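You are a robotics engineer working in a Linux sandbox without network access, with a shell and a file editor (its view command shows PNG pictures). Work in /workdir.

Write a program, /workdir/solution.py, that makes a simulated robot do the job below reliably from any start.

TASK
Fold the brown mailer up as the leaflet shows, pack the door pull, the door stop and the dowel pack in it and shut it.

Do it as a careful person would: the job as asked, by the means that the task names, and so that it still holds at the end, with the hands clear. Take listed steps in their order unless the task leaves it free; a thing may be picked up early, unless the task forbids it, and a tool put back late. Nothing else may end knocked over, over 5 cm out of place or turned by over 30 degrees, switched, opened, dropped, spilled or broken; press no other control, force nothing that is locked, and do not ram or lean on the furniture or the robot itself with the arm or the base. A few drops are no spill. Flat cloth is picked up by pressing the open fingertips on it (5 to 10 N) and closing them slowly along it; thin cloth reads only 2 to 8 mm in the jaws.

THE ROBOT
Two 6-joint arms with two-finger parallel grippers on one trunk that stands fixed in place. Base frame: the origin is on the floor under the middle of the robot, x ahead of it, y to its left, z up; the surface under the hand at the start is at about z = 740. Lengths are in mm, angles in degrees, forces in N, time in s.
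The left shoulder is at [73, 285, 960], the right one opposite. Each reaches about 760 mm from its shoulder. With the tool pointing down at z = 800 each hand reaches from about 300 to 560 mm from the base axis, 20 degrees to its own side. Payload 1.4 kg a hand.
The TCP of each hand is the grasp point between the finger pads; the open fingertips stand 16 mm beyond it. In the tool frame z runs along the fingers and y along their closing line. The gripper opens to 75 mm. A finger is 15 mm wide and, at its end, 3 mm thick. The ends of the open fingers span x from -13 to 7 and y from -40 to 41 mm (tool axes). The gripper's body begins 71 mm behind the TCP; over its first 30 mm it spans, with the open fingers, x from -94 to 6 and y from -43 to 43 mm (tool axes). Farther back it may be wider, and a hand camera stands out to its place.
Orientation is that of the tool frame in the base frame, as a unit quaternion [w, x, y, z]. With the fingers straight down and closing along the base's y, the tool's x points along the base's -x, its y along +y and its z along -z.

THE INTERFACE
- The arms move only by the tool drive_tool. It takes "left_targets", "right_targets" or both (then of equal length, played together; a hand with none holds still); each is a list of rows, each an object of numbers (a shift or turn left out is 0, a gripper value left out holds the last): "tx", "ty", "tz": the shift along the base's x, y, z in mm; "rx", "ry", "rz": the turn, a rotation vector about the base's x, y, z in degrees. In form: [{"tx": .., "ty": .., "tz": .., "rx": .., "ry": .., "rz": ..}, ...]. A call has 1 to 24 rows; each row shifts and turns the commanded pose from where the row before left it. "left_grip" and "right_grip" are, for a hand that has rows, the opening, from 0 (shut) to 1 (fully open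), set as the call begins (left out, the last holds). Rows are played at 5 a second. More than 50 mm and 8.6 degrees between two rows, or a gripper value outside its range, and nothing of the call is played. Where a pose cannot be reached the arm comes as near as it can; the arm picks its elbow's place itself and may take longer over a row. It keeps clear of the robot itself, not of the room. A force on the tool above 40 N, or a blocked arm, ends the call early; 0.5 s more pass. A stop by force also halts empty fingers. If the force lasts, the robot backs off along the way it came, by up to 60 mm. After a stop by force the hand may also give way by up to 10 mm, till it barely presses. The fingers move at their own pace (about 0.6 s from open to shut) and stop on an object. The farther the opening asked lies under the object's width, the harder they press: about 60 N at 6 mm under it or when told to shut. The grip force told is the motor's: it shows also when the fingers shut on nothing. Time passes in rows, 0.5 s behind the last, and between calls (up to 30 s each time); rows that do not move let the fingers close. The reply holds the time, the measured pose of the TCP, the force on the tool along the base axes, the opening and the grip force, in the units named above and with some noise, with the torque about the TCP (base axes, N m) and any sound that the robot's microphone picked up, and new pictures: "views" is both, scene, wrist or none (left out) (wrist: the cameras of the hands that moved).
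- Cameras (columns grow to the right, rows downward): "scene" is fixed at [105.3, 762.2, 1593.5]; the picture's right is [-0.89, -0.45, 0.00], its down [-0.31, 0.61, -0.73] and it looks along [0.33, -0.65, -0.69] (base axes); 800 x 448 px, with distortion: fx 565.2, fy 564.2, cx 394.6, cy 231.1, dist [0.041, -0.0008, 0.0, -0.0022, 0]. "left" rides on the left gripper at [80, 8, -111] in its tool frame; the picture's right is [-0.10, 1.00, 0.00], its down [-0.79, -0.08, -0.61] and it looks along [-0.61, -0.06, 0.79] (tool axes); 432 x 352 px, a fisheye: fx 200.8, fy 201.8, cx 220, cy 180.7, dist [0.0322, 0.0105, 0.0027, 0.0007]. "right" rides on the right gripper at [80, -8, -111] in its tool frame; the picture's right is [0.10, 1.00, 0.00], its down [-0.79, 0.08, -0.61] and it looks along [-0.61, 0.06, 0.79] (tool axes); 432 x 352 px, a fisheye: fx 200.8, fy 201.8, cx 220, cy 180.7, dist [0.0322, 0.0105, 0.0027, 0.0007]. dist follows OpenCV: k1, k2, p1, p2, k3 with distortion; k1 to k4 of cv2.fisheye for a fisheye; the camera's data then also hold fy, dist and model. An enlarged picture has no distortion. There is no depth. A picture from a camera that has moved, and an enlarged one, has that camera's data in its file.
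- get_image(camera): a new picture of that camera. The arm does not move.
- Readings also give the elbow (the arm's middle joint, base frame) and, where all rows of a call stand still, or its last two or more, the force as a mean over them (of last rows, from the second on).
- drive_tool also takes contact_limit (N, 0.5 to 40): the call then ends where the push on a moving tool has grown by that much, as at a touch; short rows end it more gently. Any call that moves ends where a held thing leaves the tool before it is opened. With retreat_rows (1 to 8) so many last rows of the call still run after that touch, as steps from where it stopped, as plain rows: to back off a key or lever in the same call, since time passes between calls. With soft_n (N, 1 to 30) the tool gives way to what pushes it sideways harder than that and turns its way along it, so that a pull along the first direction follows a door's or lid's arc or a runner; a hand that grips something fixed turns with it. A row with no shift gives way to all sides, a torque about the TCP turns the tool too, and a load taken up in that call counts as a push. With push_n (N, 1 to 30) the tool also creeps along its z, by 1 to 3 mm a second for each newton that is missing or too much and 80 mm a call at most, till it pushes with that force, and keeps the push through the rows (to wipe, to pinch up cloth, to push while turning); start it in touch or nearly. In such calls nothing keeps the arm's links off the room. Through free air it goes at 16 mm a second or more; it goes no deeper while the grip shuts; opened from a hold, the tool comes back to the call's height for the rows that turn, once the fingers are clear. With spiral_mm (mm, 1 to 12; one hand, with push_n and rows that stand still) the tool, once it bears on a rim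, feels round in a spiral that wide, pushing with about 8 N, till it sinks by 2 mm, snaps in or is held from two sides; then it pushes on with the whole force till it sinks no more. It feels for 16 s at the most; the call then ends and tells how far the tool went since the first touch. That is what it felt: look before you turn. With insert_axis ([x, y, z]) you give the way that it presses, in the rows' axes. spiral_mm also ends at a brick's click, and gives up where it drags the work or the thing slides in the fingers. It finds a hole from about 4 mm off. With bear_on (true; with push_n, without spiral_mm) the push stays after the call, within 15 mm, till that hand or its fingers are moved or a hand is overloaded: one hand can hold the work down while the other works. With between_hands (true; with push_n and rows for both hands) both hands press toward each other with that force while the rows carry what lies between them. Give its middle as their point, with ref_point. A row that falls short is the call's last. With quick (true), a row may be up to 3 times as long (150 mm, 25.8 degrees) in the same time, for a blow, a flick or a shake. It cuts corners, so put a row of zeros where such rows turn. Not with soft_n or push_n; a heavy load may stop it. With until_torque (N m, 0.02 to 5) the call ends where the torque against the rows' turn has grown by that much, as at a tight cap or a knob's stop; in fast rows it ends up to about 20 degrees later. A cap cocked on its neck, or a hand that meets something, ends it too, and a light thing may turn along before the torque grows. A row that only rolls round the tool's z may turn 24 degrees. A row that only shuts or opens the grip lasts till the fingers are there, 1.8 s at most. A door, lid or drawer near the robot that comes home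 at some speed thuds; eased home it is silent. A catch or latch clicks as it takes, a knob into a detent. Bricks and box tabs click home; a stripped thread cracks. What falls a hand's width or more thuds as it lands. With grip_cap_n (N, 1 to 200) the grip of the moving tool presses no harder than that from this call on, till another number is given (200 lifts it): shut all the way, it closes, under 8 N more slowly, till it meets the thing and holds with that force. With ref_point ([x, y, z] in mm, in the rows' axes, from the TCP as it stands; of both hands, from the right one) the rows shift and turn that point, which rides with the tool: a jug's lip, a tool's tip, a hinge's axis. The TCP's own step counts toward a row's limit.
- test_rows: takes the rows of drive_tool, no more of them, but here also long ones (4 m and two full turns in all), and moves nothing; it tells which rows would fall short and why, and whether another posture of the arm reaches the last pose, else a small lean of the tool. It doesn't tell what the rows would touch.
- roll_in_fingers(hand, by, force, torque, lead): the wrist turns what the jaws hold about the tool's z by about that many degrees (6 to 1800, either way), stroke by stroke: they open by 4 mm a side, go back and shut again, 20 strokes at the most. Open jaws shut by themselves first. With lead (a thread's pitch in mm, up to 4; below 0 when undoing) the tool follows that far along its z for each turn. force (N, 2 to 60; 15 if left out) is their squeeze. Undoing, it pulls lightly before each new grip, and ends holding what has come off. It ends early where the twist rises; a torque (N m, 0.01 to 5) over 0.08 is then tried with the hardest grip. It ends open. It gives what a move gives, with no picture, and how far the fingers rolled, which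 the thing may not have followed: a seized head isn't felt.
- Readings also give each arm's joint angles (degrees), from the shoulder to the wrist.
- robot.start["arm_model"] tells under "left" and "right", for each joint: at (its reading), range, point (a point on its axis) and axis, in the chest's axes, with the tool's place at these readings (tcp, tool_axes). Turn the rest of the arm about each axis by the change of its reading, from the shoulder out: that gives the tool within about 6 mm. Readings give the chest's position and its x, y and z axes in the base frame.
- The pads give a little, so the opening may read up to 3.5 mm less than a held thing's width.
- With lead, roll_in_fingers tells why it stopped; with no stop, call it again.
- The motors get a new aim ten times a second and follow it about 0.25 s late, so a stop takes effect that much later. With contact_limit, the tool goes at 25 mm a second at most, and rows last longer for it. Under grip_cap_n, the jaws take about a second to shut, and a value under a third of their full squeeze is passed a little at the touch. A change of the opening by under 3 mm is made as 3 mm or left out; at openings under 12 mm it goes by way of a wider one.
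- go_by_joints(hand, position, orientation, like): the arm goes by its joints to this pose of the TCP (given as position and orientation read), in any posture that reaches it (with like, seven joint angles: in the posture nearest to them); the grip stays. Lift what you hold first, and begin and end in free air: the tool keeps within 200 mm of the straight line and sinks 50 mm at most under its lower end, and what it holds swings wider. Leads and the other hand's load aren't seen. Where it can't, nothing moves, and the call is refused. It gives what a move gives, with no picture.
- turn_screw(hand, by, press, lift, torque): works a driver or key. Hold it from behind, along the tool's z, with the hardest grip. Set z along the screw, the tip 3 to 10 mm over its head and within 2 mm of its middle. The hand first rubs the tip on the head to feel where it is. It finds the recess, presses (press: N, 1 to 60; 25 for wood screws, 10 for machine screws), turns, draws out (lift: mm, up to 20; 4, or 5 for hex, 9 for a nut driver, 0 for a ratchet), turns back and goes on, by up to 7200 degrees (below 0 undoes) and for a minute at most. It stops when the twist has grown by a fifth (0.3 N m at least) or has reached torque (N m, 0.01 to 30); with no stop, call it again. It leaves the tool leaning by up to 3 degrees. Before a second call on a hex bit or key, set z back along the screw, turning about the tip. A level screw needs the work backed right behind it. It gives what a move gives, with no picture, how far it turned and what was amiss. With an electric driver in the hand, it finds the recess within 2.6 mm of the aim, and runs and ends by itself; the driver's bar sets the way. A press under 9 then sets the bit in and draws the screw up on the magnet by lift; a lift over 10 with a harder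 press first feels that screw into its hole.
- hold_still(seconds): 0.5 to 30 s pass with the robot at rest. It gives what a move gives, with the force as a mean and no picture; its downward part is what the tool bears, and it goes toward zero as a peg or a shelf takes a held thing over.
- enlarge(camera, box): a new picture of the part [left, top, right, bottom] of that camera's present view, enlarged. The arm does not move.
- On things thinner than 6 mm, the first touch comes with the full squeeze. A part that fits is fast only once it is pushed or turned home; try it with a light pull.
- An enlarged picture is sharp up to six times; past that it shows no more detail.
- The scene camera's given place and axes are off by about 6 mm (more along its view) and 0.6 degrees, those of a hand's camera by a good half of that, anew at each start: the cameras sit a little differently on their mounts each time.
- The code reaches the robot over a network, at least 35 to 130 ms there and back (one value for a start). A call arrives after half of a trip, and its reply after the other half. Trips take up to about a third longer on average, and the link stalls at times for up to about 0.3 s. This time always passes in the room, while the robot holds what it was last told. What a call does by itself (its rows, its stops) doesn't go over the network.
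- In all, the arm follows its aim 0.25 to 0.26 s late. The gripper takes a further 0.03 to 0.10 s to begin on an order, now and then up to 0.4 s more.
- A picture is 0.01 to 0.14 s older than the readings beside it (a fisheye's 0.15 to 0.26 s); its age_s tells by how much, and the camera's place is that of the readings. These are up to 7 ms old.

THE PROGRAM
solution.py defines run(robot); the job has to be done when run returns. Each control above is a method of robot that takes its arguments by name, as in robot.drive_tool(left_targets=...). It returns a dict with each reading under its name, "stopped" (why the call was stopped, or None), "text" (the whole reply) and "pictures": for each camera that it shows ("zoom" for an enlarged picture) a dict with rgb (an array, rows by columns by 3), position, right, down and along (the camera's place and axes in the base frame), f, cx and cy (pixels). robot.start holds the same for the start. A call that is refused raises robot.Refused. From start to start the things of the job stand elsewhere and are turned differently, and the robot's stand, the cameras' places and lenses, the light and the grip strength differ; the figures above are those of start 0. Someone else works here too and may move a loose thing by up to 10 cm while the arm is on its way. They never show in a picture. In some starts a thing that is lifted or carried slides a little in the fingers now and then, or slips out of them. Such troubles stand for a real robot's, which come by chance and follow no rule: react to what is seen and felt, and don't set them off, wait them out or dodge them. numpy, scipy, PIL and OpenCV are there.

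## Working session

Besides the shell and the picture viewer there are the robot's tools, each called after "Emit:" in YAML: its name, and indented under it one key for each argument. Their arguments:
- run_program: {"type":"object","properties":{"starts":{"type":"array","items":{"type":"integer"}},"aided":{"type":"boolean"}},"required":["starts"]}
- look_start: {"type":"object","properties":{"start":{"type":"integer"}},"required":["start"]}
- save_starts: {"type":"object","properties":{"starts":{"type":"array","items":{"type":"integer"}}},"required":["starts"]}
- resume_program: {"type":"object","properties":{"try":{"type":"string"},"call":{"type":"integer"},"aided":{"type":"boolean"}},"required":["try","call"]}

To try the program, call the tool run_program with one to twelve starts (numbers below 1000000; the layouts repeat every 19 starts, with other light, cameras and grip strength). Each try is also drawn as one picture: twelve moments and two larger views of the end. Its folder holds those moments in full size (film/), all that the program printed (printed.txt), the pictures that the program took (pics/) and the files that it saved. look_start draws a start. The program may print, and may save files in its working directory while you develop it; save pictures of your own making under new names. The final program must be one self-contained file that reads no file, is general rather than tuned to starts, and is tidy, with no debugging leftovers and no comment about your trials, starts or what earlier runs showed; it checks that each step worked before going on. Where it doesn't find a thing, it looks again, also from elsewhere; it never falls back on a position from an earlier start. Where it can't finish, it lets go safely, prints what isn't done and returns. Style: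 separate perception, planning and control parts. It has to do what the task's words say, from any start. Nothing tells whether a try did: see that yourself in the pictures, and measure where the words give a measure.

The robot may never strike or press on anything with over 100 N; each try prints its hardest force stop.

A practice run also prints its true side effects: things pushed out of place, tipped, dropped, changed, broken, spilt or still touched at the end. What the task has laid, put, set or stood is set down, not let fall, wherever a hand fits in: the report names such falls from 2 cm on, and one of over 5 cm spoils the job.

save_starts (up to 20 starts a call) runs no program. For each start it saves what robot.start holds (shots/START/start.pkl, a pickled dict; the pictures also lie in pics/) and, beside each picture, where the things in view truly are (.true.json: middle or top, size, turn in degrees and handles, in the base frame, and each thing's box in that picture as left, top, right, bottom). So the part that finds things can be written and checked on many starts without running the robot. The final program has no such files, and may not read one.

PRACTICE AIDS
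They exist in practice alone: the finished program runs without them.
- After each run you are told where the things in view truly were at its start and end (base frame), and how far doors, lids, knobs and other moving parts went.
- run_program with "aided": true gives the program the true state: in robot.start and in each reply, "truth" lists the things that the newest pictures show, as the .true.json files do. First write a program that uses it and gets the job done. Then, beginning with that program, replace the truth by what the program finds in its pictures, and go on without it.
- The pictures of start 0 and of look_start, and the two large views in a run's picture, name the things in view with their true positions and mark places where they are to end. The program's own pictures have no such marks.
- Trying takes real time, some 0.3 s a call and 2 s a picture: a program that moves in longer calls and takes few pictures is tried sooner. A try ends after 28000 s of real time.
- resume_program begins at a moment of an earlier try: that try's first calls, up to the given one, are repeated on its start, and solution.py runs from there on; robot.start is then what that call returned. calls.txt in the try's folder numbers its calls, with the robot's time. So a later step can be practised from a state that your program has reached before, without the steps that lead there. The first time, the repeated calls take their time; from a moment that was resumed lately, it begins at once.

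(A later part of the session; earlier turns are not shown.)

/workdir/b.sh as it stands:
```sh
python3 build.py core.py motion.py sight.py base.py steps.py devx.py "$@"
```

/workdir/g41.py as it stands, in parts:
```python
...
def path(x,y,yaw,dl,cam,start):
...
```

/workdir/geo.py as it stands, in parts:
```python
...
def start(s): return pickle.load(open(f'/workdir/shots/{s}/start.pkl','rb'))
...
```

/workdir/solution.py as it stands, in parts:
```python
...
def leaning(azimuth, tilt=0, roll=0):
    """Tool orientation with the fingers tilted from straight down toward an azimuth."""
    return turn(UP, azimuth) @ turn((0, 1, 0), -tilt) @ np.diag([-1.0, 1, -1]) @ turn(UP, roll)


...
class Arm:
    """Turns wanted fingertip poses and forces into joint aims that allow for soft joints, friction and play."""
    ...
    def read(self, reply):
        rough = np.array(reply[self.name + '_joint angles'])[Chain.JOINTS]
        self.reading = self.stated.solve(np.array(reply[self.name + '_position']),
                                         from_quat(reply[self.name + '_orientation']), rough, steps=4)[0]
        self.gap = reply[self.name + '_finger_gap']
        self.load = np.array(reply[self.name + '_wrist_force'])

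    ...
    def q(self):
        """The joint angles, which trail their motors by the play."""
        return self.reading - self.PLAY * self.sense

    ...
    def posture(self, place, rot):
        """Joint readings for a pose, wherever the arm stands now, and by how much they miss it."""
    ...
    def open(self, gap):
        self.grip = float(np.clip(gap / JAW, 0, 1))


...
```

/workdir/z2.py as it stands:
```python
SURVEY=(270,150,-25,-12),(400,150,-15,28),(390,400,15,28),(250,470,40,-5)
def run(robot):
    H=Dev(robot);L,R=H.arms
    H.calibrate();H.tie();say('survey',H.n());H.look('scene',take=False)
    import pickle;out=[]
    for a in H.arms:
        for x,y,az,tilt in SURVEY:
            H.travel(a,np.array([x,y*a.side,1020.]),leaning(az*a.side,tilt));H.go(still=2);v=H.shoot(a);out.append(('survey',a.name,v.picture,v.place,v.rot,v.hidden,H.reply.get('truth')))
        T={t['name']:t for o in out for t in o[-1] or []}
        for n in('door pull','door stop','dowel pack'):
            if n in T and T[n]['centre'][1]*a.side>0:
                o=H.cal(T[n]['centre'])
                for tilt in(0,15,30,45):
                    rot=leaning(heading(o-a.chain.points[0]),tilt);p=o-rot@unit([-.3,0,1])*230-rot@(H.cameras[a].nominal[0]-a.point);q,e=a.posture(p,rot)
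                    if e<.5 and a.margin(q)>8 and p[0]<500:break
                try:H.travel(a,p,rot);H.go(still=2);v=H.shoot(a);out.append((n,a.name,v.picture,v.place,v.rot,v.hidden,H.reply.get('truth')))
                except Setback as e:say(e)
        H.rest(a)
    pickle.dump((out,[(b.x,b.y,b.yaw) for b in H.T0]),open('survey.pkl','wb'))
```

```bash
cd /workdir && cat y1.py y2.py y3.py y4.py y5.py y6.py
```

```text
BACK=[(17,65,272,24,.5,0),(42,65,272,13,1,0),(63,65,189,9,1.2,0),(85,65,150,8,2,0),(110,60,118,7,2.5,0),(142,55,116,4,4,0),(160,55,116,4,4,0)]
BACKH=[(a,axes(f,c)) for a,f,c in[(17,(-.9,-.1,-.42),(0,-1,.1)),(45,(-.9,-.25,-.3),(0,-.7,.7)),(70,(-.8,-.45,-.35),(0,-.9,.45)),(110,(-.5,-.5,-.7),(0,-1,-.1)),(160,(-.2,-.1,-1),(0,-1,0))]]
FRONT=[(22,-45,-122,12,0,0),(70,-45,-120,6,2,0),(142,-45,-117,3,4,0)]
FRONTH=[(24,axes(slope(68,44),U)),(70,axes(slope(64,48),U)),(145,axes(slope(55,56),(1,-.6,0)))]
def dwell(H,s=8):H.note(H.robot.hold_still(seconds=s))
def part1(robot):
    H=Dev(robot);L,R=H.arms
    H.calibrate();H.tie();H.look('scene',take=False)
    H.pinch(R,np.array([50,-64,3]),-V,U,60);H.look('right')
    H.pinch(R,np.array([118,62.5,3]),V,U,60,shut=.72);H.look("right",take=False)
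    H.box=b=H.box.folded({'back':18,'front':50})
    R.use();R.open(0);p,r,f=H.pushing('back',BACK,BACKH,17);H.travel(R,p+120*UP+b.rot@U*70,r);H.go(grip_cap_n=200)
    H.hold(L,(-8,-32,3),hand(108,45,100),height=130,force=14);H.show(L);H.look('right');b=H.box
    p,r,f=H.pushing('back',BACK,BACKH,17);R.line(p+b.rot@U*70);R.line(p,speed=60)
    for a,c in((17,92),(92,127)):H.sweep(R,'back',BACK,BACKH,a,c);H.go(still=1);H.show(R,c);H.look('right',take=False)
    L.line(force=NO_FORCE,rows=3);p,r=L.planned();L.line(p+b.rot@[10,-45,55],speed=80);H.go();H.box=b.folded({'back':128,'front':30});p,r,f=H.pushing('front',FRONT,FRONTH,22);H.travel(L,p+b.rot@[-40,-110,50],r);H.go();H.show(R);H.look('left',take=False)
    for a,F in((135,3),(143,7),(150,14),(158,22)):
        p,r,f=H.pushing('back',BACK,BACKH,a);R.line(p,r,F*unit(unit(f)-2*UP),rows=3)
    H.go(still=1);H.show(R);H.look('left',take=False);dwell(H,7);H.show(R);H.look('left',take=False)
    R.line(*H.pushing('back',BACK,BACKH,140),rows=4)
    H.sweep(R,'back',BACK[-3:],BACKH,140,70,False);R.line(R.planned()[0]+b.rot@[120,40,60],force=NO_FORCE);H.go();H.expect(back=90);H.look('right');H.look('left')
    p,r,f=H.pushing('front',FRONT,FRONTH,22);H.travel(L,p+H.box.rot@[-15,-35,0],r);H.go()
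    R.use();R.open(0);H.travel(R,H.box.point((55,-5,70)),H.box.rot@hand(165,76,-15));R.line(H.box.point((38,26,15)),speed=70);R.line(H.box.point((38,26,3)),speed=20);R.line(force=-15*UP,rows=4);H.go();H.show(R);H.look('right')
    p,r,f=H.pushing('front',FRONT,FRONTH,22);L.line(p,speed=50)
    H.sweep(L,'front',FRONT,FRONTH,22,149);H.go(still=1);H.show(L)
    dwell(H,7);H.look('left',take=False)
    H.sweep(L,'front',FRONT,FRONTH,149,70,False);L.line(L.planned()[0]+H.box.rot@[-20,-30,70],force=NO_FORCE);H.go();H.expect(front=83);H.look('left');R.line(force=NO_FORCE,rows=3);R.line(H.box.point((45,10,40)));R.line(H.box.point((70,-25,105)));H.go();H.look('right')
    return H
EAR=lambda s,m:[(a,m*u,s*v,o,f,g) for a,u,v,o,f,g in[(-45,150,102,6,0,0),(0,150,102,6,0,0),(50,148,104,6,.8,3),(90,141,108,6,1.2,2),(145,154,92,3,2,0)]]
FEH=[(-30,hand(135,52,-10)),(60,hand(162,41,0)),(143,hand(175,43,35))]
BEH=[(-30,hand(200,30,36)),(60,hand(145,41,50)),(143,hand(115,50,30))]
def mirror(arm,rot):
    return np.diag([-arm.side,1,1])@rot@np.diag([1,-arm.side,1])
def at(H,arm,u,v,z):return H.box.point((-arm.side*u,v,z))
def way(H,arm,d):return H.box.rot@(np.array(d,float)*[-arm.side,1,1])
def wall_pose(b,arm,u=55,lean=25,depth=25):
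    s=arm.side;p,fr=b.on('front',-s*u,-137+depth);z=fr[:,1]*cos(lean)+s*fr[:,0]*sin(lean)
    return p,axes(z,-s*fr[:,0])
def grasp_wall(H,arm,angle=None):
    p,r=wall_pose(H.box,arm);arm.use();arm.open(40);H.travel(arm,p-55*r[:,2],r);arm.line(p,speed=60);H.go(still=1)
    arm.open(0);H.go(still=5,grip_cap_n=30);H.show(arm)
    if angle:
        H.box=H.box.folded({'front':angle});arm.line(*wall_pose(H.box,arm),rows=3)
def release_wall(H,arm):
    arm.line(force=NO_FORCE,rows=2);H.go();arm.open(40);H.go(still=2);p,r=arm.planned();arm.line(p-60*r[:,2]);H.go()
def carry(H,arm,goal):
    box=H.box;spin=wrap(goal.yaw-box.yaw);count=1+int(max(abs(spin)/2.5,np.linalg.norm(goal.origin-box.origin)/8))
    for f in (1-cos(np.linspace(0,180,count+3)[1:]))/2:
        H.box=Mailer(*(box.origin+f*(goal.origin-box.origin))[:2],box.yaw+f*spin,box.folds);arm.line(*wall_pose(H.box,arm),force=NO_FORCE)
    H.settle(arm);arm.line(force=-4*UP,rows=2);H.go();H.show(arm)
def spot(arm,x,y,yaw):return Mailer(x,-arm.side*y,-90-arm.side*(yaw+90))
def pinch(H,arm,edge,outward,camera,peak,skew=0,shut=.86,slack=7):
    box=H.box;tool=lambda a:box.rot@axes((outward*sin(a)-UP*cos(a))*cos(skew)-camera*sin(skew),camera);out=box.rot@outward
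    edge=box.point([*edge,0]);arm.use();arm.open(JAW);H.travel(arm,edge-out*30+70*UP,tool(-9));H.go()
    arm.use(out,JAW);arm.line(edge+slack*out+10*UP,speed=70);H.settle(arm);H.show(arm,'over')
    arm.line(edge+slack*out-UP,speed=20);arm.line(force=-3*UP,rows=2);H.go(still=1);H.show(arm,'landed')
    arm.line(edge-3*out-UP,force=-3*UP-3*out,speed=15);H.go(still=1);H.show(arm,'slid')
    edge=edge+out*((arm.pose()[0]-edge)@out);place=edge-JAW*out+3*UP
    arm.use(-out,JAW);arm.line(place-2*UP,tool(-5),NO_FORCE,rows=3);arm.line(force=-19*UP,rows=4);H.go(still=1);H.show(arm,'pressed')
    arm.open(shut*JAW);H.go(still=5,grip_cap_n=14);H.show(arm,'closed');arm.use(-out);arm.line(place-2*UP,tool(peak),spin=20);H.go(still=15);H.show(arm,'tilted');H.look(arm.name,take=False)
    arm.open(JAW);H.go(still=2);arm.line(force=NO_FORCE,rows=3);arm.line(place+30*UP);arm.line(place+110*UP,tool(10),spin=45);H.go(still=1)
def ear(H,arm,wall,peak=140):
    name=f'{arm.name} {wall} ear';P=EAR(1 if wall=='back' else -1,-arm.side);K=[(a,mirror(arm,r)) for a,r in(BEH if wall=='back' else FEH)];a0=min(H.box.folds.get(name,0),0)-20
    arm.use();arm.open(0);p,r,f=H.pushing(name,P,K,a0);H.travel(arm,p-35*r[:,2],r);arm.line(p,speed=60);H.go(grip_cap_n=200)
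    for a,b in((a0,90),(90,peak)):H.sweep(arm,name,P,K,a,b);H.go(still=1);H.show(arm,b);H.look(arm.name,take=False)
    dwell(H,6)
    H.sweep(arm,name,[P[2],P[-1]],K,peak,70,False);arm.line(arm.planned()[0]+way(H,arm,[50,0,60]),force=NO_FORCE);H.go();H.expect(**{name:85});H.look(arm.name)
def part2(robot):
    H=part1(robot);L,R=H.arms
    H.rest(R);grasp_wall(H,L);carry(H,L,Mailer(420,0,-90));release_wall(H,L);H.look('left')
    for a in(L,R):
        pinch(H,a,(-a.side*259.7,0),-a.side*U,-V,53,skew=25);H.expect(**{a.name+' inner':25});H.look(a.name)
        if a is L:H.rest(L)
    for a in(L,R):
        o=H.other(a);grasp_wall(H,o,87);carry(H,o,spot(a,440,20,-88));H.look(a.name)
        ear(H,a,'front');carry(H,o,spot(a,425,0,-106));H.look(a.name);ear(H,a,'back');carry(H,o,spot(a,425,0,-90));H.look(a.name)
        if a is L:release_wall(H,R);H.travel(R,at(H,R,250,-40,130),H.box.rot@hand(170,60,45));H.go();H.look('right')
    return H
def run(robot):part2(robot)
def upright(H,arm):
    name=arm.name+' back ear';b=H.box;w0,e0=b.folds['back'],b.folds[name]
    def pose(f):
        p,fr=b.folded({'back':w0+f*(88-w0),name:e0+min(1,2*f)*(88-e0)}).on(name,-arm.side*148,64+44);n=fr[:,2];dip=np.interp(w0+f*(88-w0),[57,91],[66,48])
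        d=b.rot@slope(90,dip);d=unit(d-n*(d@n));x=np.cross(n,d)
        return p,axes(d,x*np.sign(x@b.rot@(-V*sin(dip)-UP*cos(dip)))),(b.rot@V*-1-5*UP)*min(1,2*f)
    arm.use();arm.open(28);p,r,_=pose(0);H.travel(arm,p-50*r[:,2],r);arm.line(p,speed=60);H.go(still=1)
    arm.open(0);H.go(still=5,grip_cap_n=10)
    for f in np.linspace(0,1,8)[1:]:arm.line(*pose(f))
    H.go(still=2);H.show(arm);H.look(arm.name,take=False);arm.line(force=NO_FORCE,rows=3);H.go();arm.open(28);H.go(still=2);p,r=arm.planned();arm.line(p-60*r[:,2]);H.go();H.expect(back=85);H.look(arm.name)
def rtool(b,arm,dip,skew=20):return b.rot@mirror(arm,axes((-U*cos(dip)-UP*sin(dip))*cos(skew)+V*sin(skew),-V))
def roll(H,R,v=-15):
    b=H.box;R.use();R.open(0);H.travel(R,at(H,R,285,v,30),rtool(b,R,30));H.go(grip_cap_n=200)
    for u,z,dip,gap,look in[(238,7,30,None,0),(205,55,30,None,0),(191,79,30,55,0),(149,102,30,None,0),(135,106,30,44,0),(122,104,30,None,0),(104,103,35,None,1),(90,95,50,None,0),(80,84,70,None,0),(76,66,85,None,0),(78,50,90,None,1)]:
        if gap is not None:
            H.go();R.open(gap);H.go(still=3);R.use(way(H,R,UP-U),gap)
        R.line(at(H,R,u,v,z),rtool(b,R,dip),speed=50,spin=25)
        if look:H.go(still=2);H.show(R);H.look(R.name,take=False)
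    for gap,z in((30,40),(9,30)):
        R.use(way(H,R,U),gap);R.open(gap*(gap>10));R.line(at(H,R,111,v,z),rows=3);H.go(still=5,grip_cap_n=200);H.show(R);H.look(R.name,take=False)
    o=H.other(R);release_wall(H,o);H.rest(o)
    R.open(0);H.go(still=2,grip_cap_n=10)
    for t in np.linspace(0,35,8)[1:]:
        p0,r0=R.planned();R.use(way(H,R,-U),50*sin(t)+9*cos(t)-3*sin(t));R.line(at(H,R,100,v,30),rtool(b,R,90+t),-6*UP,spin=25,speed=200)
    H.go(still=2);H.show(R);H.look(R.name,take=False)
    for F in(14,22,30):
        R.line(force=-F*UP,rows=3);H.go(still=3);H.show(R);H.look(R.name,take=False)
    R.line(force=NO_FORCE,rows=4);H.go()
    R.open(55);H.go(still=4);H.show(R);H.look(R.name,take=False)
def part3(robot):
    H=part2(robot);L,R=H.arms
    if H.box.folds['back']<85:upright(H,R)
    roll(H,R)
    return H
def run(robot):part3(robot)
BEH=[(-30,hand(207,28,89)),(55,hand(182,35,100)),(143,hand(138,35,101))]
EARS={'back':[(-45,152,84,6,0,0),(-10,151,84,6,0,0),(40,151,84,6,.9,0),(90,150,84,6,1.2,0),(145,153,84,3,1.8,0)],'front':[(-45,151,-100,6,0,0),(-10,151,-100,6,0,0),(40,151,-100,6,.9,0),(90,150,-100,6,1.2,0),(145,154,-94,3,1.8,0)]}
def ear(H,arm,wall,peak=142):
    o=H.other(arm);name=f'{arm.name} {wall} ear';P=np.array(EARS[wall])*[1,-arm.side,1,1,1,1];K=[(a,mirror(arm,r)) for a,r in(BEH if wall=='back' else FEH)];a0=min(H.box.folds.get(name,0),0)-14
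    arm.use();arm.open(0);p,r,f=H.pushing(name,P,K,a0);H.travel(arm,p-35*r[:,2],r);arm.line(p,speed=60);o.line(force=-9*UP,rows=3);o.brace();H.go(grip_cap_n=200)
    for a,b in((a0,45),(45,90),(90,peak)):H.sweep(arm,name,P,K,a,b,holder=o);H.go(still=1);H.show(arm,b);H.look(arm.name,take=False)
    dwell(H,6)
    H.sweep(arm,name,[P[2],P[-1]],K,peak,70,False,o);arm.line(arm.planned()[0]+way(H,arm,[50,0,60]),force=NO_FORCE);o.brace();H.go();H.expect(**{name:85});H.look(arm.name)
def tipped(H,arm,angle):
    p,r=wall_pose(H.box,arm);edge=H.box.point((-arm.side*108,0,0));R=turn(H.box.rot@V,-arm.side*angle)
    return edge+R@(p-edge),R@r
def roll2(H,R,v=-15):
    o=H.other(R);b=H.box;R.use();R.open(0);H.travel(R,at(H,R,290,v,25),rtool(b,R,30));H.go(grip_cap_n=200)
    o.line(*tipped(H,o,5),2*UP,rows=5);R.line(at(H,R,280,v,8),speed=40);H.go(still=2);H.show(o);H.look(R.name,take=False)
    R.line(at(H,R,238,v,7),speed=50);H.go();H.show(R);H.look(R.name,take=False)
    o.line(*tipped(H,o,0),NO_FORCE,rows=5);o.line(force=-9*UP,rows=2);o.brace()
    for u,z,dip,gap,look in[(205,55,30,None,1),(191,79,30,55,0),(149,102,30,None,0),(135,106,30,44,0),(122,104,30,None,0),(104,103,35,None,1)]:
        if gap is not None:
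            H.go();R.open(gap);H.go(still=3);R.use(way(H,R,UP-U),gap)
        R.line(at(H,R,u,v,z),rtool(b,R,dip),speed=50,spin=25)
        if look:H.go(still=2);H.show(R);H.look(R.name,take=False)
    for u,z,dip,fu,fz,look in[(90,95,50,-1,-1,0),(80,84,70,0,-2,0),(74,66,85,.5,-2.5,1),(72,48,95,1.5,-2,0),(76,30,102,2,-1.5,1),(84,16,107,2.5,-1,1)]:
        R.line(at(H,R,u,v,z),rtool(b,R,dip),way(H,R,(fu,0,fz)),speed=50,spin=25)
        if look:H.go(still=2);H.show(R);H.look(R.name,take=False)
    def st(tag):H.show(R,tag);H.look(R.name,take=False)
    R.use(way(H,R,-U),27);R.open(0);R.line(at(H,R,100,v,17),force=-2*UP,rows=4);H.go(still=6,grip_cap_n=10);st('cap10')
    R.open(0);H.go(still=6,grip_cap_n=20);st('cap20')
    R.open(0);H.go(still=6,grip_cap_n=4);st('cap4')
    R.line(force=-8*UP,rows=3);H.go(still=4);st('down')
    R.line(force=NO_FORCE,rows=3);R.open(44);H.go(still=4);st('open')
def run(robot):
    H=part1(robot);L,R=H.arms
    H.rest(R);grasp_wall(H,L);carry(H,L,Mailer(420,0,-90))
    a,o=R,L;H.expect(front=85);carry(H,o,spot(a,425,0,-106));H.look(a.name)
    ear(H,a,'back');carry(H,o,spot(a,440,20,-88));H.look(a.name);ear(H,a,'front')
    if H.box.folds['back']<85:upright(H,R)
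    roll2(H,R)
    press(H,R)
    return H
def press(H,R,v=-5):
    b=H.box;R.use();R.line(at(H,R,105,v-25,105),rtool(b,R,85),speed=80);H.go();o=H.other(R);release_wall(H,o);H.rest(o);R.open(0)
    rot=b.rot@mirror(R,axes(slope(90,70),U));H.travel(R,at(H,R,103,v,100),rot);H.settle(R);H.show(R);H.look(R.name,take=False)
    R.line(at(H,R,103,v,76),speed=20);H.go()
    for F in(5,10,18,26,32):
        R.line(force=-F*UP,rows=3);H.go(still=4);H.show(R,F);H.look(R.name,take=False)
    R.line(force=NO_FORCE,rows=4);R.line(at(H,R,103,v,130));H.go(still=2);H.look(R.name,take=False)
def roll3(H,R,v=-15):
    o=H.other(R);b=H.box;R.use();R.open(0);H.travel(R,at(H,R,290,v,25),rtool(b,R,30));H.go()
    def st(tag):H.show(R,tag);H.look(R.name,take=False)
    o.line(*tipped(H,o,5),2*UP,rows=5);R.line(at(H,R,280,v,8),speed=40);H.go(still=2);st('tipped')
    R.line(at(H,R,238,v,7),speed=50);H.go()
    o.line(*tipped(H,o,0),NO_FORCE,rows=5);o.line(force=-9*UP,rows=2);o.brace()
    for u,z,dip,gap,fu,fz,look in[(205,55,30,None,0,0,0),(191,79,30,55,0,0,0),(149,102,30,None,-.5,.5,0),(135,106,30,44,-.6,.3,0),(122,104,30,None,-.8,0,0),(104,103,35,None,-1,0,1),(90,95,50,None,-1,-1,0),(80,84,70,None,0,-2,0),(74,66,85,None,.5,-2.5,0),(72,48,95,None,1.5,-2,0),(76,30,102,None,2,-1.5,0),(84,16,107,None,2.5,-1,1)]:
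        if gap is not None:
            H.go();R.open(gap);H.go(still=3);R.use(way(H,R,UP-U),gap)
        R.line(at(H,R,u,v,z),rtool(b,R,dip),way(H,R,(fu,0,fz)),speed=50,spin=25)
        if look:H.go(still=2);st(u)
    R.use(way(H,R,-U),24);R.open(0);R.line(at(H,R,100,v,17),force=-2*UP,rows=4);H.go(still=7,grip_cap_n=20);st('cap20')
    R.line(force=-10*UP,rows=3);H.go(still=3);st('down')
    R.open(0);H.go(still=5,grip_cap_n=4);st('cap4')
    R.line(force=NO_FORCE,rows=3);R.open(44);H.go(still=3);st('open')
    R.use();R.line(at(H,R,105,v-15,105),rtool(b,R,85),speed=80);H.go();release_wall(H,o);H.rest(o);R.open(0);H.look(R.name)
    rot=b.rot@mirror(R,axes(slope(90,70),U));H.travel(R,at(H,R,104,-5,95),rot);H.settle(R)
    R.line(at(H,R,104,-5,76),speed=20);R.line(force=-17*UP,rows=5);H.go(still=3);st('pressed')
    R.line(force=NO_FORCE,rows=3);R.line(at(H,R,104,-15,130));H.go(still=1);H.look(R.name)
_r4=run
def part5(robot):
    H=_r4(robot);L,R=H.arms
    H.look('right');a,o=L,R
    grasp_wall(H,o);carry(H,o,spot(a,425,0,-106));H.look(o.name)
    ear(H,a,'back');carry(H,o,spot(a,440,20,-88));H.look(a.name);ear(H,a,'front')
    roll3(H,L)
    return H
def run(robot):part5(robot)
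def wing_pose(b,a,phi=47,u=143,v=222):
    s=-a.side;p,fr=b.on(a.name+' wing',s*u,v);e1,e2=s*fr[:,0],fr[:,1]
    return p,axes(-(cos(phi)*e1+sin(phi)*e2),sin(phi)*e1-cos(phi)*e2)
def wings(H):
    def st(tag):
        for a in H.arms:H.show(a,tag)
        H.look('right',take=False)
    for a in H.arms:
        p,r=wing_pose(H.box,a);a.use();a.open(32);H.travel(a,p-55*r[:,2],r);H.go()
    for a in H.arms:a.line(*wing_pose(H.box,a),speed=60)
    H.go(still=1)
    for a in H.arms:a.open(0)
    H.go(still=5,grip_cap_n=20);st('gripped')
    for part in([(w,0) for w in np.linspace(0,96,17)[1:]],[(96,l) for l in np.linspace(0,39,11)[1:]]):
        for w,l in part:
            H.box=H.box.folded({'left wing':w,'right wing':w,'lid':l})
            for a in H.arms:a.line(*wing_pose(H.box,a),speed=200,spin=45)
        H.go(still=2);st((w,l))
    def move(dx,w,l,rows):
        b=H.box;H.box=Mailer(b.x+dx,b.y+dx/2,b.yaw+abs(dx)/12,{**b.folds,'left wing':w,'right wing':w,'lid':l})
        for a in H.arms:a.line(*wing_pose(H.box,a),rows=rows)
    move(30,92,42,6);H.go(still=30);st('peak');move(-5,88,36,3);move(-5,84,29,4);H.go(still=3);st('eased')
    for a in H.arms:a.open(22)
    H.go(still=3);st('open')
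    for a in H.arms:p,r=a.planned();a.line(p-27*r[:,2]+5*UP,speed=80);a.line(p-30*r[:,2]+30*UP+way(H,a,(70,0,0)),turn(H.box.rot@U,-12)@r,speed=80)
    H.go();H.look('right');H.look('scene')
TUCKH=[(17,hand(148,62,-10)),(60,hand(124,68,-45)),(110,hand(120,66,-52)),(180,hand(104,36,-62))]
def tuck_pose(H,lid,a,r,off,fn,ft):
    p,fr=H.box.folded({'lid':lid,'tuck':a}).on('tuck',10,261.4+r,off)
    return p,H.box.rot@blend(TUCKH,lid+a),fn*fr[:,2]+ft*fr[:,1]
def follow(H,R,o,keys,step=6):
    keys=np.array(keys,float)
    for k0,k1 in zip(keys,keys[1:]):
        n=1+int(np.abs(k1-k0)[:2].sum()/step)
        for f in np.arange(1,n+1)/n:
            p,r,F=tuck_pose(H,*(k0+f*(k1-k0)));R.line(p,r,F)
            while len(o.queue)<len(R.queue):o.brace(-F,p)
def tuck(H):
    L,R=H.arms;b=H.box;l0=b.folds['lid']
    def st(tag):H.show(R,tag);H.look('right',take=False);H.look('left',take=False)
    L.use();L.open(0);H.travel(L,b.point((-112,-25,100)),b.rot@axes(slope(0,50),-V));H.go()
    R.use();R.open(0);p,r,f=tuck_pose(H,l0,0,56,30,0,0);H.travel(R,p,r);H.go()
    L.line(b.point((-104.5,-25,86)),speed=60);H.settle(L);L.line(b.point((-104.5,-25,77)),speed=20);L.line(force=-10*UP,rows=3);L.brace();H.go();H.show(L);H.look('left',take=False)
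    for keys in([(l0,0,56,30,0,0),(l0,0,56,4,0,0),(l0+6,4,56,3,.3,0),(42,10,56,3,.6,0)],[(42,10,56,3,.6,0),(50,25,56,3,1.2,-1)],[(50,25,56,3,1.2,-1),(51,55,56,3,1.7,-1)],[(51,55,56,3,1.7,-1),(50,105,56,3,2,.3)]):
        follow(H,R,L,keys);H.go(still=1);st(keys[-1][:2])
    follow(H,R,L,[(50,105,56,3,2,.3),(46,70,56,4,0,0),(34,45,56,4,0,0),(30,35,56,15,0,0),(30,35,40,15,0,0)],10);H.go(still=1);st('back')
    for keys in([(30,35,40,15,0,0),(32,45,40,3,0,0),(46,60,40,3,.8,0),(50,90,40,3,2.3,0),(52,114,40,3,3,1)],[(52,114,40,3,3,1),(70,112,40,3,2.8,1.5)]):
        follow(H,R,L,keys,5);H.go(still=1);st(keys[-1][:2])
    p,r=R.planned();R.line(p-50*r[:,2],force=NO_FORCE,speed=60);L.brace();H.go(still=1);H.look('right')
    L.line(force=NO_FORCE,rows=3);p,r=L.planned();L.line(p-60*r[:,2]);H.go();H.look('left');H.look('scene')
    if 'DRY' in globals():H.expect(lid=68,tuck=100)
def shut(H):
    L,R=H.arms;b=H.box;l0=b.folds['lid'];rot=b.rot@hand(130,70,0)
    on=lambda l,off:b.folded({'lid':l}).on('lid',0,137+105,off)[0]
    H.travel(R,on(l0,40),rot);R.line(on(l0,4),speed=60)
    for l in np.linspace(l0,91,6)[1:]:R.line(on(l,2),force=-2.5*UP,speed=40)
    H.go(still=2);H.show(R);H.look('right',take=False)
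    R.line(force=-7*UP,rows=3);H.go(still=2);H.show(R);H.look('right',take=False)
    R.line(force=NO_FORCE,rows=3);R.line(on(90,70),speed=60);H.go(still=3);H.look('right',take=False);dwell(H,5);H.look('right')
def run(robot):
    H=part5(robot);H.look('right');wings(H);tuck(H);shut(H)
```

```bash
cd /workdir && cat y8.py z1.py x6.py tape.py dry.py
```

```text
KINDS={
 'door pull':dict(outline=[(-65,17),(-65,-17),(-45,-17),(-39,5),(39,5),(45,-17),(65,-17),(65,17)],height=16,grip=(0,11),twist=0,width=12,squeeze=25),
 'up':dict(outline=[(-65,8),(-65,-8),(65,-8),(65,8)],height=34,grip=(0,0),twist=0,width=16,squeeze=25),
 'door stop':dict(outline=[(-55,15),(-55,-15),(55,-15),(55,-12)],height=17,grip=(-16,-4.8),twist=-7,width=21,squeeze=20),
 'dowel pack':dict(outline=[(-40,22.5),(-40,-22.5),(40,-22.5),(40,22.5)],height=16,grip=(0,0),twist=0,width=45,squeeze=7)}
class Thing:
    def __init__(s,name,x,y,yaw,floor=TABLE):
        s.name=name;s.__dict__.update(KINDS[name]);s.x,s.y,s.yaw,s.floor=x,y,yaw,floor;s.rot=turn(UP,yaw);s.origin=np.array([x,y,floor])
    def point(s,p):return s.origin+np.asarray(p,float)@s.rot.T
    def hold(s,end,tilt,lean=0,gap=None):
        along=end*turn(UP,s.yaw+s.twist)@U;gap=s.width if gap is None else gap
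        rot=turn(along,lean)@axes(-UP*cos(tilt)-along*sin(tilt),along)
        return s.point([*s.grip,3.5+6.5*abs(sin(tilt))+(gap/2)*abs(sin(lean))])-along*(6*sin(tilt)-2),rot
def see(H,name,c='scene'):
    for t in H.look(c,take=False).get('truth',[]):
        if t['name']==name.replace('up','door pull'):p=H.cal(t['centre']);say('   ',name,p,t['yaw'],'tilt',t['tilt'],'local',H.box.local(p));return Thing('up' if name=='door pull' and 755<p[2]<759 else name,p[0],p[1],t['yaw'])
def overlook(H,arm,T,d=190):
    best=None
    for tilt in(0,15,30,45):
        rot=leaning(heading(T.origin-arm.chain.points[0]),tilt);p=T.origin-rot@unit([-.35,0,1])*d*1.35-rot@(H.cameras[arm].nominal[0]-arm.point);q,e=arm.posture(p,rot)
        if e<.5 and arm.margin(q)>8:break
    arm.open(JAW);H.travel(arm,p,rot);H.go(still=2);return see(H,T.name,arm.name)
def choose(arm,T):
    best=None
    for end in(1,-1):
        for tilt in(10,20,30):
            for lean in(0,-8,8):
                q,e=arm.posture(*T.hold(end,tilt,lean));s=min(arm.margin(q),25)-5*e-.1*abs(tilt-20)-abs(lean)
                if best is None or s>best[0]:best=s,end,tilt,lean
    say('grasp',best);return best
def draw(H,arm,T,r=470):
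    d=(T.origin-arm.chain.points[0])*[1,1,0];rot=leaning(heading(d),40);p=T.point([*T.grip,T.height+4]);shift=unit(d)*(r-np.linalg.norm(d))
    arm.open(15);H.travel(arm,p+40*UP,rot);arm.line(p+8*UP,speed=60);arm.line(p,speed=20);arm.line(force=-4*UP,rows=2);H.go(still=1);H.show(arm,'press');see(H,T.name,arm.name)
    arm.line(p+shift,force=-4*UP+2.2*unit(shift),speed=60);H.go(still=1);H.show(arm,'drawn');see(H,T.name,arm.name);arm.line(force=NO_FORCE,rows=2);arm.line(p+shift+60*UP);H.go()
    return Thing(T.name,*(T.origin+shift)[:2],T.yaw)
def pick(H,arm,T):
    _,end,tilt,lean=choose(arm,T);gap=min(JAW,T.width+30);p,r=T.hold(end,tilt,lean,gap)
    arm.open(gap);H.travel(arm,p+45*UP,r);arm.line(p+18*UP,speed=60);H.settle(arm);arm.line(p,speed=30);H.go(still=1);H.show(arm,'down')
    arm.open(0);H.go(still=8,grip_cap_n=T.squeeze);H.show(arm,'shut');arm.line(p+60*UP,speed=80);H.go();H.show(arm,'up');see(H,T.name,arm.name)
    return end,tilt
def put(H,arm,name,end,tilt,v,z):
    b=H.box;K=KINDS[name];yaw=b.yaw+(0 if end*arm.side<0 else 180)-K['twist']
    T=Thing(name,*b.point((0,v,0))[:2],yaw,TABLE+z)
    if z>10:T=Thing(name,*(2*T.origin-T.point([*T.grip,0]))[:2],yaw,TABLE+z)
    gv=b.local(T.point([*T.grip,0]))[1];lean=np.interp(gv,[-5,25,47],[0,12,19]);p,r=T.hold(end,tilt);r=turn(b.rot@U,lean)@r
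    p=p+UP*sin(lean)*(gv-b.local(T.point(np.c_[T.outline,np.zeros(len(T.outline))]))[:,1].min())
    H.travel(arm,p+(100-z)*UP-b.rot@V*lean*.4,r);H.settle(arm);H.show(arm,'over');see(H,name,arm.name);arm.line(p+12*UP,speed=70);arm.line(p-UP,speed=20);arm.line(force=-2*UP,rows=2);H.go(still=1);H.show(arm,'set');see(H,name,arm.name)
    arm.line(force=NO_FORCE,rows=2);arm.open(T.width+10);H.go(still=4);arm.line(p+(110-z)*UP-b.rot@V*lean*.6,speed=90);H.go();see(H,name,arm.name)
def pack(H):
    L,R=H.arms;H.rest(L,R);TT={n:see(H,n) for n in KINDS if n!='up'};TT={n:T or Thing(n,*{'door stop':(296,-409,-58),'door pull':(493,400,-93),'dowel pack':(652,-384,-60)}[n]) for n,T in TT.items()}
    for a,n,v,z in((L,'door pull',36,3),(R,'dowel pack',-14,3),(R,'door stop',-14,19)):
        a.use();T=overlook(H,a,TT[n]) or TT[n];H.robot.enlarge(camera=a.name,box=[120,40,320,200])
        if n=='dowel pack':T=draw(H,a,T);T=overlook(H,a,T) or T
        for _ in range(3):
            try:put(H,a,T.name,*pick(H,a,T),v,z);break
            except Setback as e:
                say('setback',e);a.line(a.planned()[0]+60*UP);H.go();H.anchor(a);T=overlook(H,a,T) or T;H.robot.enlarge(camera=a.name,box=[120,40,320,200])
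        if a is L:H.rest(L)
    H.rest(R)
def run(robot):
    H=part5(robot);pack(H);H.look('scene');wings(H);tuck(H);shut(H)
def between(a,b,f):
    return Mailer(a.x+f*(b.x-a.x),a.y+f*(b.y-a.y),a.yaw+f*wrap(b.yaw-a.yaw),{n:a.folds.get(n,0)+f*(v-a.folds.get(n,0)) for n,v in b.folds.items()})
def tuck_grip(b,dl=62,u=42,r=46):
    p,fr=b.on('tuck',u,261.4+r);e1,e2=fr[:,0],fr[:,1]
    return p,axes(-(cos(dl)*e1+sin(dl)*e2),sin(dl)*e1-cos(dl)*e2)
def side_grip(b,dl=-13,r=41,depth=8):
    p,fr=b.on('tuck',-93+depth,261.4+r);e1,e2=-fr[:,0],fr[:,1]
    return p,axes(-(cos(dl)*e1+sin(dl)*e2),e2)
def wings(H):
    L,R=H.arms
    def st(tag):
        for a in H.arms:H.show(a,tag)
        H.look('right',take=False)
    for a in H.arms:
        p,r=wing_pose(H.box,a);a.use();a.open(32);H.travel(a,p-55*r[:,2],r);H.go()
    for a in H.arms:a.line(*wing_pose(H.box,a),speed=60)
    H.go(still=1)
    for a in H.arms:a.open(0)
    H.go(still=5,grip_cap_n=20)
    for part in([(w,0) for w in np.linspace(0,96,17)[1:]],[(96,l) for l in np.linspace(0,39,11)[1:]]):
        for w,l in part:
            H.box=H.box.folded({'left wing':w,'right wing':w,'lid':l})
            for a in H.arms:a.line(*wing_pose(H.box,a),speed=200,spin=45)
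        H.go(still=2)
    b=H.box;goal=Mailer(522,15,-86,{**b.folds,'left wing':90,'right wing':90,'lid':40})
    for f in np.linspace(0,1,11)[1:]:
        H.box=between(b,goal,f)
        for a in H.arms:a.line(*wing_pose(H.box,a),rows=1)
    H.go(still=3);st('peak')
    def leave(a):
        a.open(22);H.go(still=3);p,r=a.planned();a.line(p-27*r[:,2]+5*UP,speed=80);a.line(p-30*r[:,2]+30*UP+way(H,a,(70,0,0)),turn(H.box.rot@U,-12)@r,speed=80);H.go()
    L.brace();leave(R);H.look('right');b=H.box
    R.open(34);p,r=tuck_grip(b);H.travel(R,p-45*r[:,2],r);R.line(p,speed=60);H.go(still=1);H.show(R,'at tuck')
    R.open(0);H.go(still=5,grip_cap_n=20);H.show(R,'gripped');leave(L);H.look('left',take=False)
    for goal,n in((b.folded({'lid':62,'tuck':0}),8),(Mailer(582,-180,-70,{**b.folds,'lid':79,'tuck':0}),20)):
        b=H.box
        for f in (1-cos(np.linspace(0,180,n+1)[1:]))/2:H.box=between(b,goal,f);R.line(*tuck_grip(H.box))
        H.go(still=3);H.show(R,'carried');H.look('right',take=False)
def tuck(H):
    L,R=H.arms;b=H.box
    def st(tag):H.show(L,tag);H.show(R,tag);H.look('right',take=False)
    (p0,r0),(p1,r1)=R.planned(),R.pose();p,r=side_grip(b);p=p1+r1@r0.T@(p-p0);L.open(30);H.travel(L,p-45*r[:,2],r);H.settle(L);L.line(p,speed=50);H.go(still=2);H.show(L,'at side')
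    L.open(0);H.go(still=5,grip_cap_n=40);H.show(L,'gripped')
    R.open(22);H.go(still=3);p,r=R.planned();R.line(p-36*r[:,2]);H.go();H.look('left',take=False)
    def finger(b,F):
        p,fr=b.on('lid',-15,137+36,2);return p,b.rot@hand(104,62,10),F*fr[:,2]
    L.line(*side_grip(b),rows=2);p,r,_=finger(b,0);R.open(0);H.travel(R,p-40*r[:,2],r);R.line(p+8*UP,speed=60);R.line(p,speed=20);R.line(force=finger(b,3)[2],rows=3);H.go(still=1);st('held')
    K=np.array([(79,0,0,3),(62,22,2.5,3),(55,50,3,3.5),(52,82,3,3.5),(50.5,100,3,3.5),(49.5,108,3,3.5),(48.5,116,3,3.5),(57,114,1.5,3),(65,112,1,3)],float)
    for k0,k1 in zip(K,K[1:]):
        n_=9 if np.abs(k1-k0).max()>12 else 6
        for f in np.linspace(0,1,n_+1)[1:]:
            l,a,F,N=k0+f*(k1-k0);c=b.folded({'lid':l,'tuck':a});p,r,n=finger(c,N);R.line(p,r,n);L.line(*side_grip(c),-F*unit(n),spin=60)
            if round(f*n_)%3==0:H.go(still=1);L.stiffen()
        H.show(L,k1[:2]);H.show(R);say('   trim',L.trim,L.aim-L.reading);H.look('left' if k1[1]>105 else 'right',take=False)
    c=b.folded({'lid':65,'tuck':101});L.line(*side_grip(c),rows=3);L.relax();R.line(force=finger(c,2)[2],rows=5);H.go(still=2);st('eased')
    L.open(12);H.go(still=3);p,r=L.planned();L.line(p-40*r[:,2],force=NO_FORCE,speed=60);H.go(still=2);st('away')
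    R.line(force=NO_FORCE,rows=2);p,r=R.planned();R.line(p-60*r[:,2]);H.go(still=2);H.expect(lid=66,tuck=100);H.look('left');H.look('scene')
def shut(H):
    L,R=H.arms;b=H.box;l0=b.folds['lid'];rot=b.rot@hand(104,62,10)
    on=lambda l,off:(b.folded({'lid':l}).on('lid',0,137+100,off)[0],rot)
    H.travel(R,*on(l0,30));R.line(*on(l0,3),speed=60)
    for l in np.linspace(l0,91,6)[1:]:R.line(*on(l,1.5),force=-3*UP,speed=40)
    H.go(still=2);H.show(R);H.look('left',take=False)
    R.line(force=-9*UP,rows=3);H.go(still=2);H.show(R);H.look('left',take=False)
    R.line(force=NO_FORCE,rows=3);R.line(*on(90,70),speed=60);H.go(still=3);H.look('left',take=False);dwell(H,10);H.look('left');H.look('scene')
def run(robot):
    H=part5(robot);H.look('right');wings(H);tuck(H);shut(H)
EAR=lambda s:[(-25,150,s*102,6,0,0),(0,150,s*102,6,0,0),(50,150,s*102,6,.8,7),(90,148,s*101,6,1.2,3),(148,147,s*98,3,2,-6)]
FEH=[(0,hand(168,40,-20)),(70,hand(180,42,-20)),(145,hand(189,45,10))]
BEH=[(0,hand(190,30,55)),(70,hand(145,40,60)),(145,hand(130,52,50))]
def slide(H,handles,goal):
    box=H.box;spin=wrap(goal.yaw-box.yaw);count=1+int(max(abs(spin)/2.5,np.linalg.norm(goal.origin-box.origin)/12))
    way=[Mailer(*(box.origin+f*(goal.origin-box.origin))[:2],box.yaw+f*spin,box.folds) for f in np.linspace(0,1,count+1)]
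    some=[way[0],way[count//2],way[-1]];trees=[cKDTree(b.cloud()) for b in some];rots={}
    for arm,h in zip(H.arms,handles):
        arm.use();arm.open(0);best=None
        for lean in(0,-25,25):
            for tilt in(5,20,35):
                for roll in(0,-45,45):
                    az=heading(some[1].point(h)-arm.chain.points[0]);rot=turn(slope(az,0),lean)@leaning(az,tilt,roll);s=[]
                    for b,T in zip(some,trees):
                        q,e=arm.posture(b.point(h),rot);s.append(min(arm.room(q,T,beyond=45),2*arm.margin(q)-e,22))
                    s=min(s)-.1*(abs(lean)+tilt)-.02*abs(roll)
                    if best is None or s>best[0]:best=s,rot,(lean,tilt,roll)
        say(best[0],best[2]);rots[arm]=best[1];H.hold(arm,h,box.rot.T@best[1],force=9,height=70)
    for a,b in zip(way,way[1:]):
        for arm,h in zip(H.arms,handles):arm.line(b.point(h),force=-9*UP+5*unit(b.point(h)-a.point(h)),speed=1e3)
    H.go(still=1);H.box=way[-1]
    for arm in H.arms:H.show(arm);arm.line(force=NO_FORCE,rows=3);arm.line(arm.planned()[0]+110*UP)
    H.go();H.look('left')
def part2(robot):
    H=part1(robot);L,R=H.arms
    H.rest(R);slide(H,[(-205,0,3),(205,0,3)],Mailer(410,0,-90));H.rest(L)
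    H.pinch(R,np.array([186,0,3]),U,-V,55,skew=20);H.look('right')
    H.travel(R,H.box.point((250,-40,130)),H.box.rot@hand(170,60,45));H.go()
    H.hold(L,(-45,-5,3),hand(40,58,-30));H.show(L);H.look('right')
    for name,s,K in(('right front ear',-1,FEH),('right back ear',1,BEH)):
        R.use();R.open(0);p,r,f=H.pushing(name,EAR(s),K,-20);H.travel(R,p-35*r[:,2],r);R.line(p,speed=60);H.go(grip_cap_n=200)
        for a,b in((-20,50),(50,100),(100,148)):H.sweep(R,name,EAR(s),K,a,b);H.go(still=1);H.show(R,b);H.look('right',take=False)
        H.sweep(R,name,EAR(s),K,148,62,False);R.line(R.planned()[0]+H.box.rot@[50,0,60],force=NO_FORCE);H.go();H.look('right')
    return H
import pickle as _pk
class Tape:
    "development only: records replies; replays the first calls of an earlier try before going live"
    def __init__(s,robot):
        s.r=robot;s.Refused=robot.Refused;s.old=[];s.n=0;s.f=open('tape.pkl','wb');s.start=robot.start
        if RESUME:
            f=open(f'/workdir/runs/{RESUME[0]}/tape.pkl','rb');s.start=_pk.load(f);s.old=[_pk.load(f) for _ in range(RESUME[1])]
        _pk.dump(s.start,s.f)
    def __getattr__(s,name):
        def call(**k):
            if s.n<len(s.old):
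                n0,k0,r=s.old[s.n]
                if n0!=name: raise RuntimeError(f'tape differs at {s.n+1}: {n0} vs {name}')
            else:
                try:r=dict(getattr(s.r,name)(**k))
                except s.Refused as e:r=str(e)
            s.n+=1;_pk.dump((name,k,r),s.f);s.f.flush()
            if s.n==len(s.old): open('dbg.txt','w').write(f'--- live after call {s.n}\n')
            if isinstance(r,str):raise s.Refused(r)
            return r
        return call
_run=run
def run(robot): _run(Tape(robot))
"dry run of solution.py: after the tape, a robot that is always where it is wanted"
import sys,os,pickle,traceback,numpy as np
os.chdir('/workdir/tmp');open('dbg.txt','w').close()
g={};exec(compile(open('/workdir/solution.py').read(),'/workdir/solution.py','exec'),g)
class Fake:
    class Refused(Exception):pass
    start=pickle.load(open('/workdir/shots/13/start.pkl','rb'));gap={}
    def __getattr__(s,n):
        def f(**k):
            for h in('left','right'):
                if h+'_grip' in k:s.gap[h]=75*k[h+'_grip']
            return {'stopped':None,'text':'','fake':True,'left_position':0,'pictures':s.start['pictures']}
        return f
old=g['Arm'].read
def read(a,r):
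    if not r.get('fake'):return old(a,r)
    a.reading=a.wanted+a.PLAY*a.sense;a.gap=Fake.gap.get(a.name,a.gap)
g['Arm'].read=read;g['DRY']=True
try:g['run'](Fake())
except Exception:print(''.join(traceback.format_exc().splitlines(True)[-9:])[:1200])
os.system('grep -E "IK miss|TRAVEL|NOTE" dbg.txt | cut -c1-170 | head -12')
```

```bash
cd /workdir && python3 - <<'E'
s=open('z2.py').read()
s=s.replace("SURVEY=(270,150,-25,-12),(400,150,-15,28),(390,400,15,28),(250,470,40,-5)","SURVEY=(330,180,-20,12,-85),(400,150,-15,28,0),(390,400,15,28,0),(310,430,25,12,85)")
s=s.replace("for x,y,az,tilt in SURVEY:","for x,y,az,tilt,roll in SURVEY:").replace("leaning(az*a.side,tilt));H.go","leaning(az*a.side,tilt,-roll*a.side));H.go")
open('z2.py','w').write(s)
E
cat build.py; cat > /tmp/t.py <<'E'
import sys;sys.path.insert(0,'/workdir')
from steps import *
import pickle
st=pickle.load(open('/workdir/shots/13/start.pkl','rb'))
for n in('left','right'):
    a=Arm(n,st)
    for x,y,az,tilt,roll in ((330,180,-20,12,-85),(400,150,-15,28,0),(390,400,15,28,0),(310,430,25,12,85)):
        r=leaning(az*a.side,tilt,-roll*a.side);q,e=a.posture(np.array([x,y*a.side,1020.]),r);print(n,q.round(),round(e,1),(r@[-.61,0,.79]).round(2))
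E
python3 /tmp/t.py; sh b.sh z2.py; tail -3 solution.py
```

```text
import sys,re
out='';res=None
for f in sys.argv[1:]:
    if ':' in f: res=(f.split(':')[0],int(f.split(':')[1]));continue
    t=open(f).read()
    out+=re.sub(r'^from \w+ import \*\n','',t,flags=re.M)+'\n'
open('solution.py','w').write(out+f'RESUME={res}\n'+open('tape.py').read())
left [ 34.  -3.  96.  76.  93. -71.] 0.0 [-0.   -0.64 -0.76]
left [25.  5. 89. 59. 95.  9.] 0.0 [ 0.88 -0.24 -0.41]
left [-17.  -1.  95.  58.  89.  -2.] 0.0 [ 0.88  0.24 -0.41]
left [-38.  -6.  99.  76.  87.  73.] 0.0 [-0.06  0.64 -0.76]
right [ 34.  -3.  96.  76.  93. -71.] 0.0 [-0.    0.64 -0.76]
right [25.  5. 89. 59. 95.  9.] 0.0 [ 0.88  0.24 -0.41]
right [-17.  -1.  95.  58.  89.  -2.] 0.0 [ 0.88 -0.24 -0.41]
right [-38.  -6.  99.  76.  87.  73.] 0.0 [-0.06 -0.64 -0.76]
        return call
_run=run
def run(robot): _run(Tape(robot))
```

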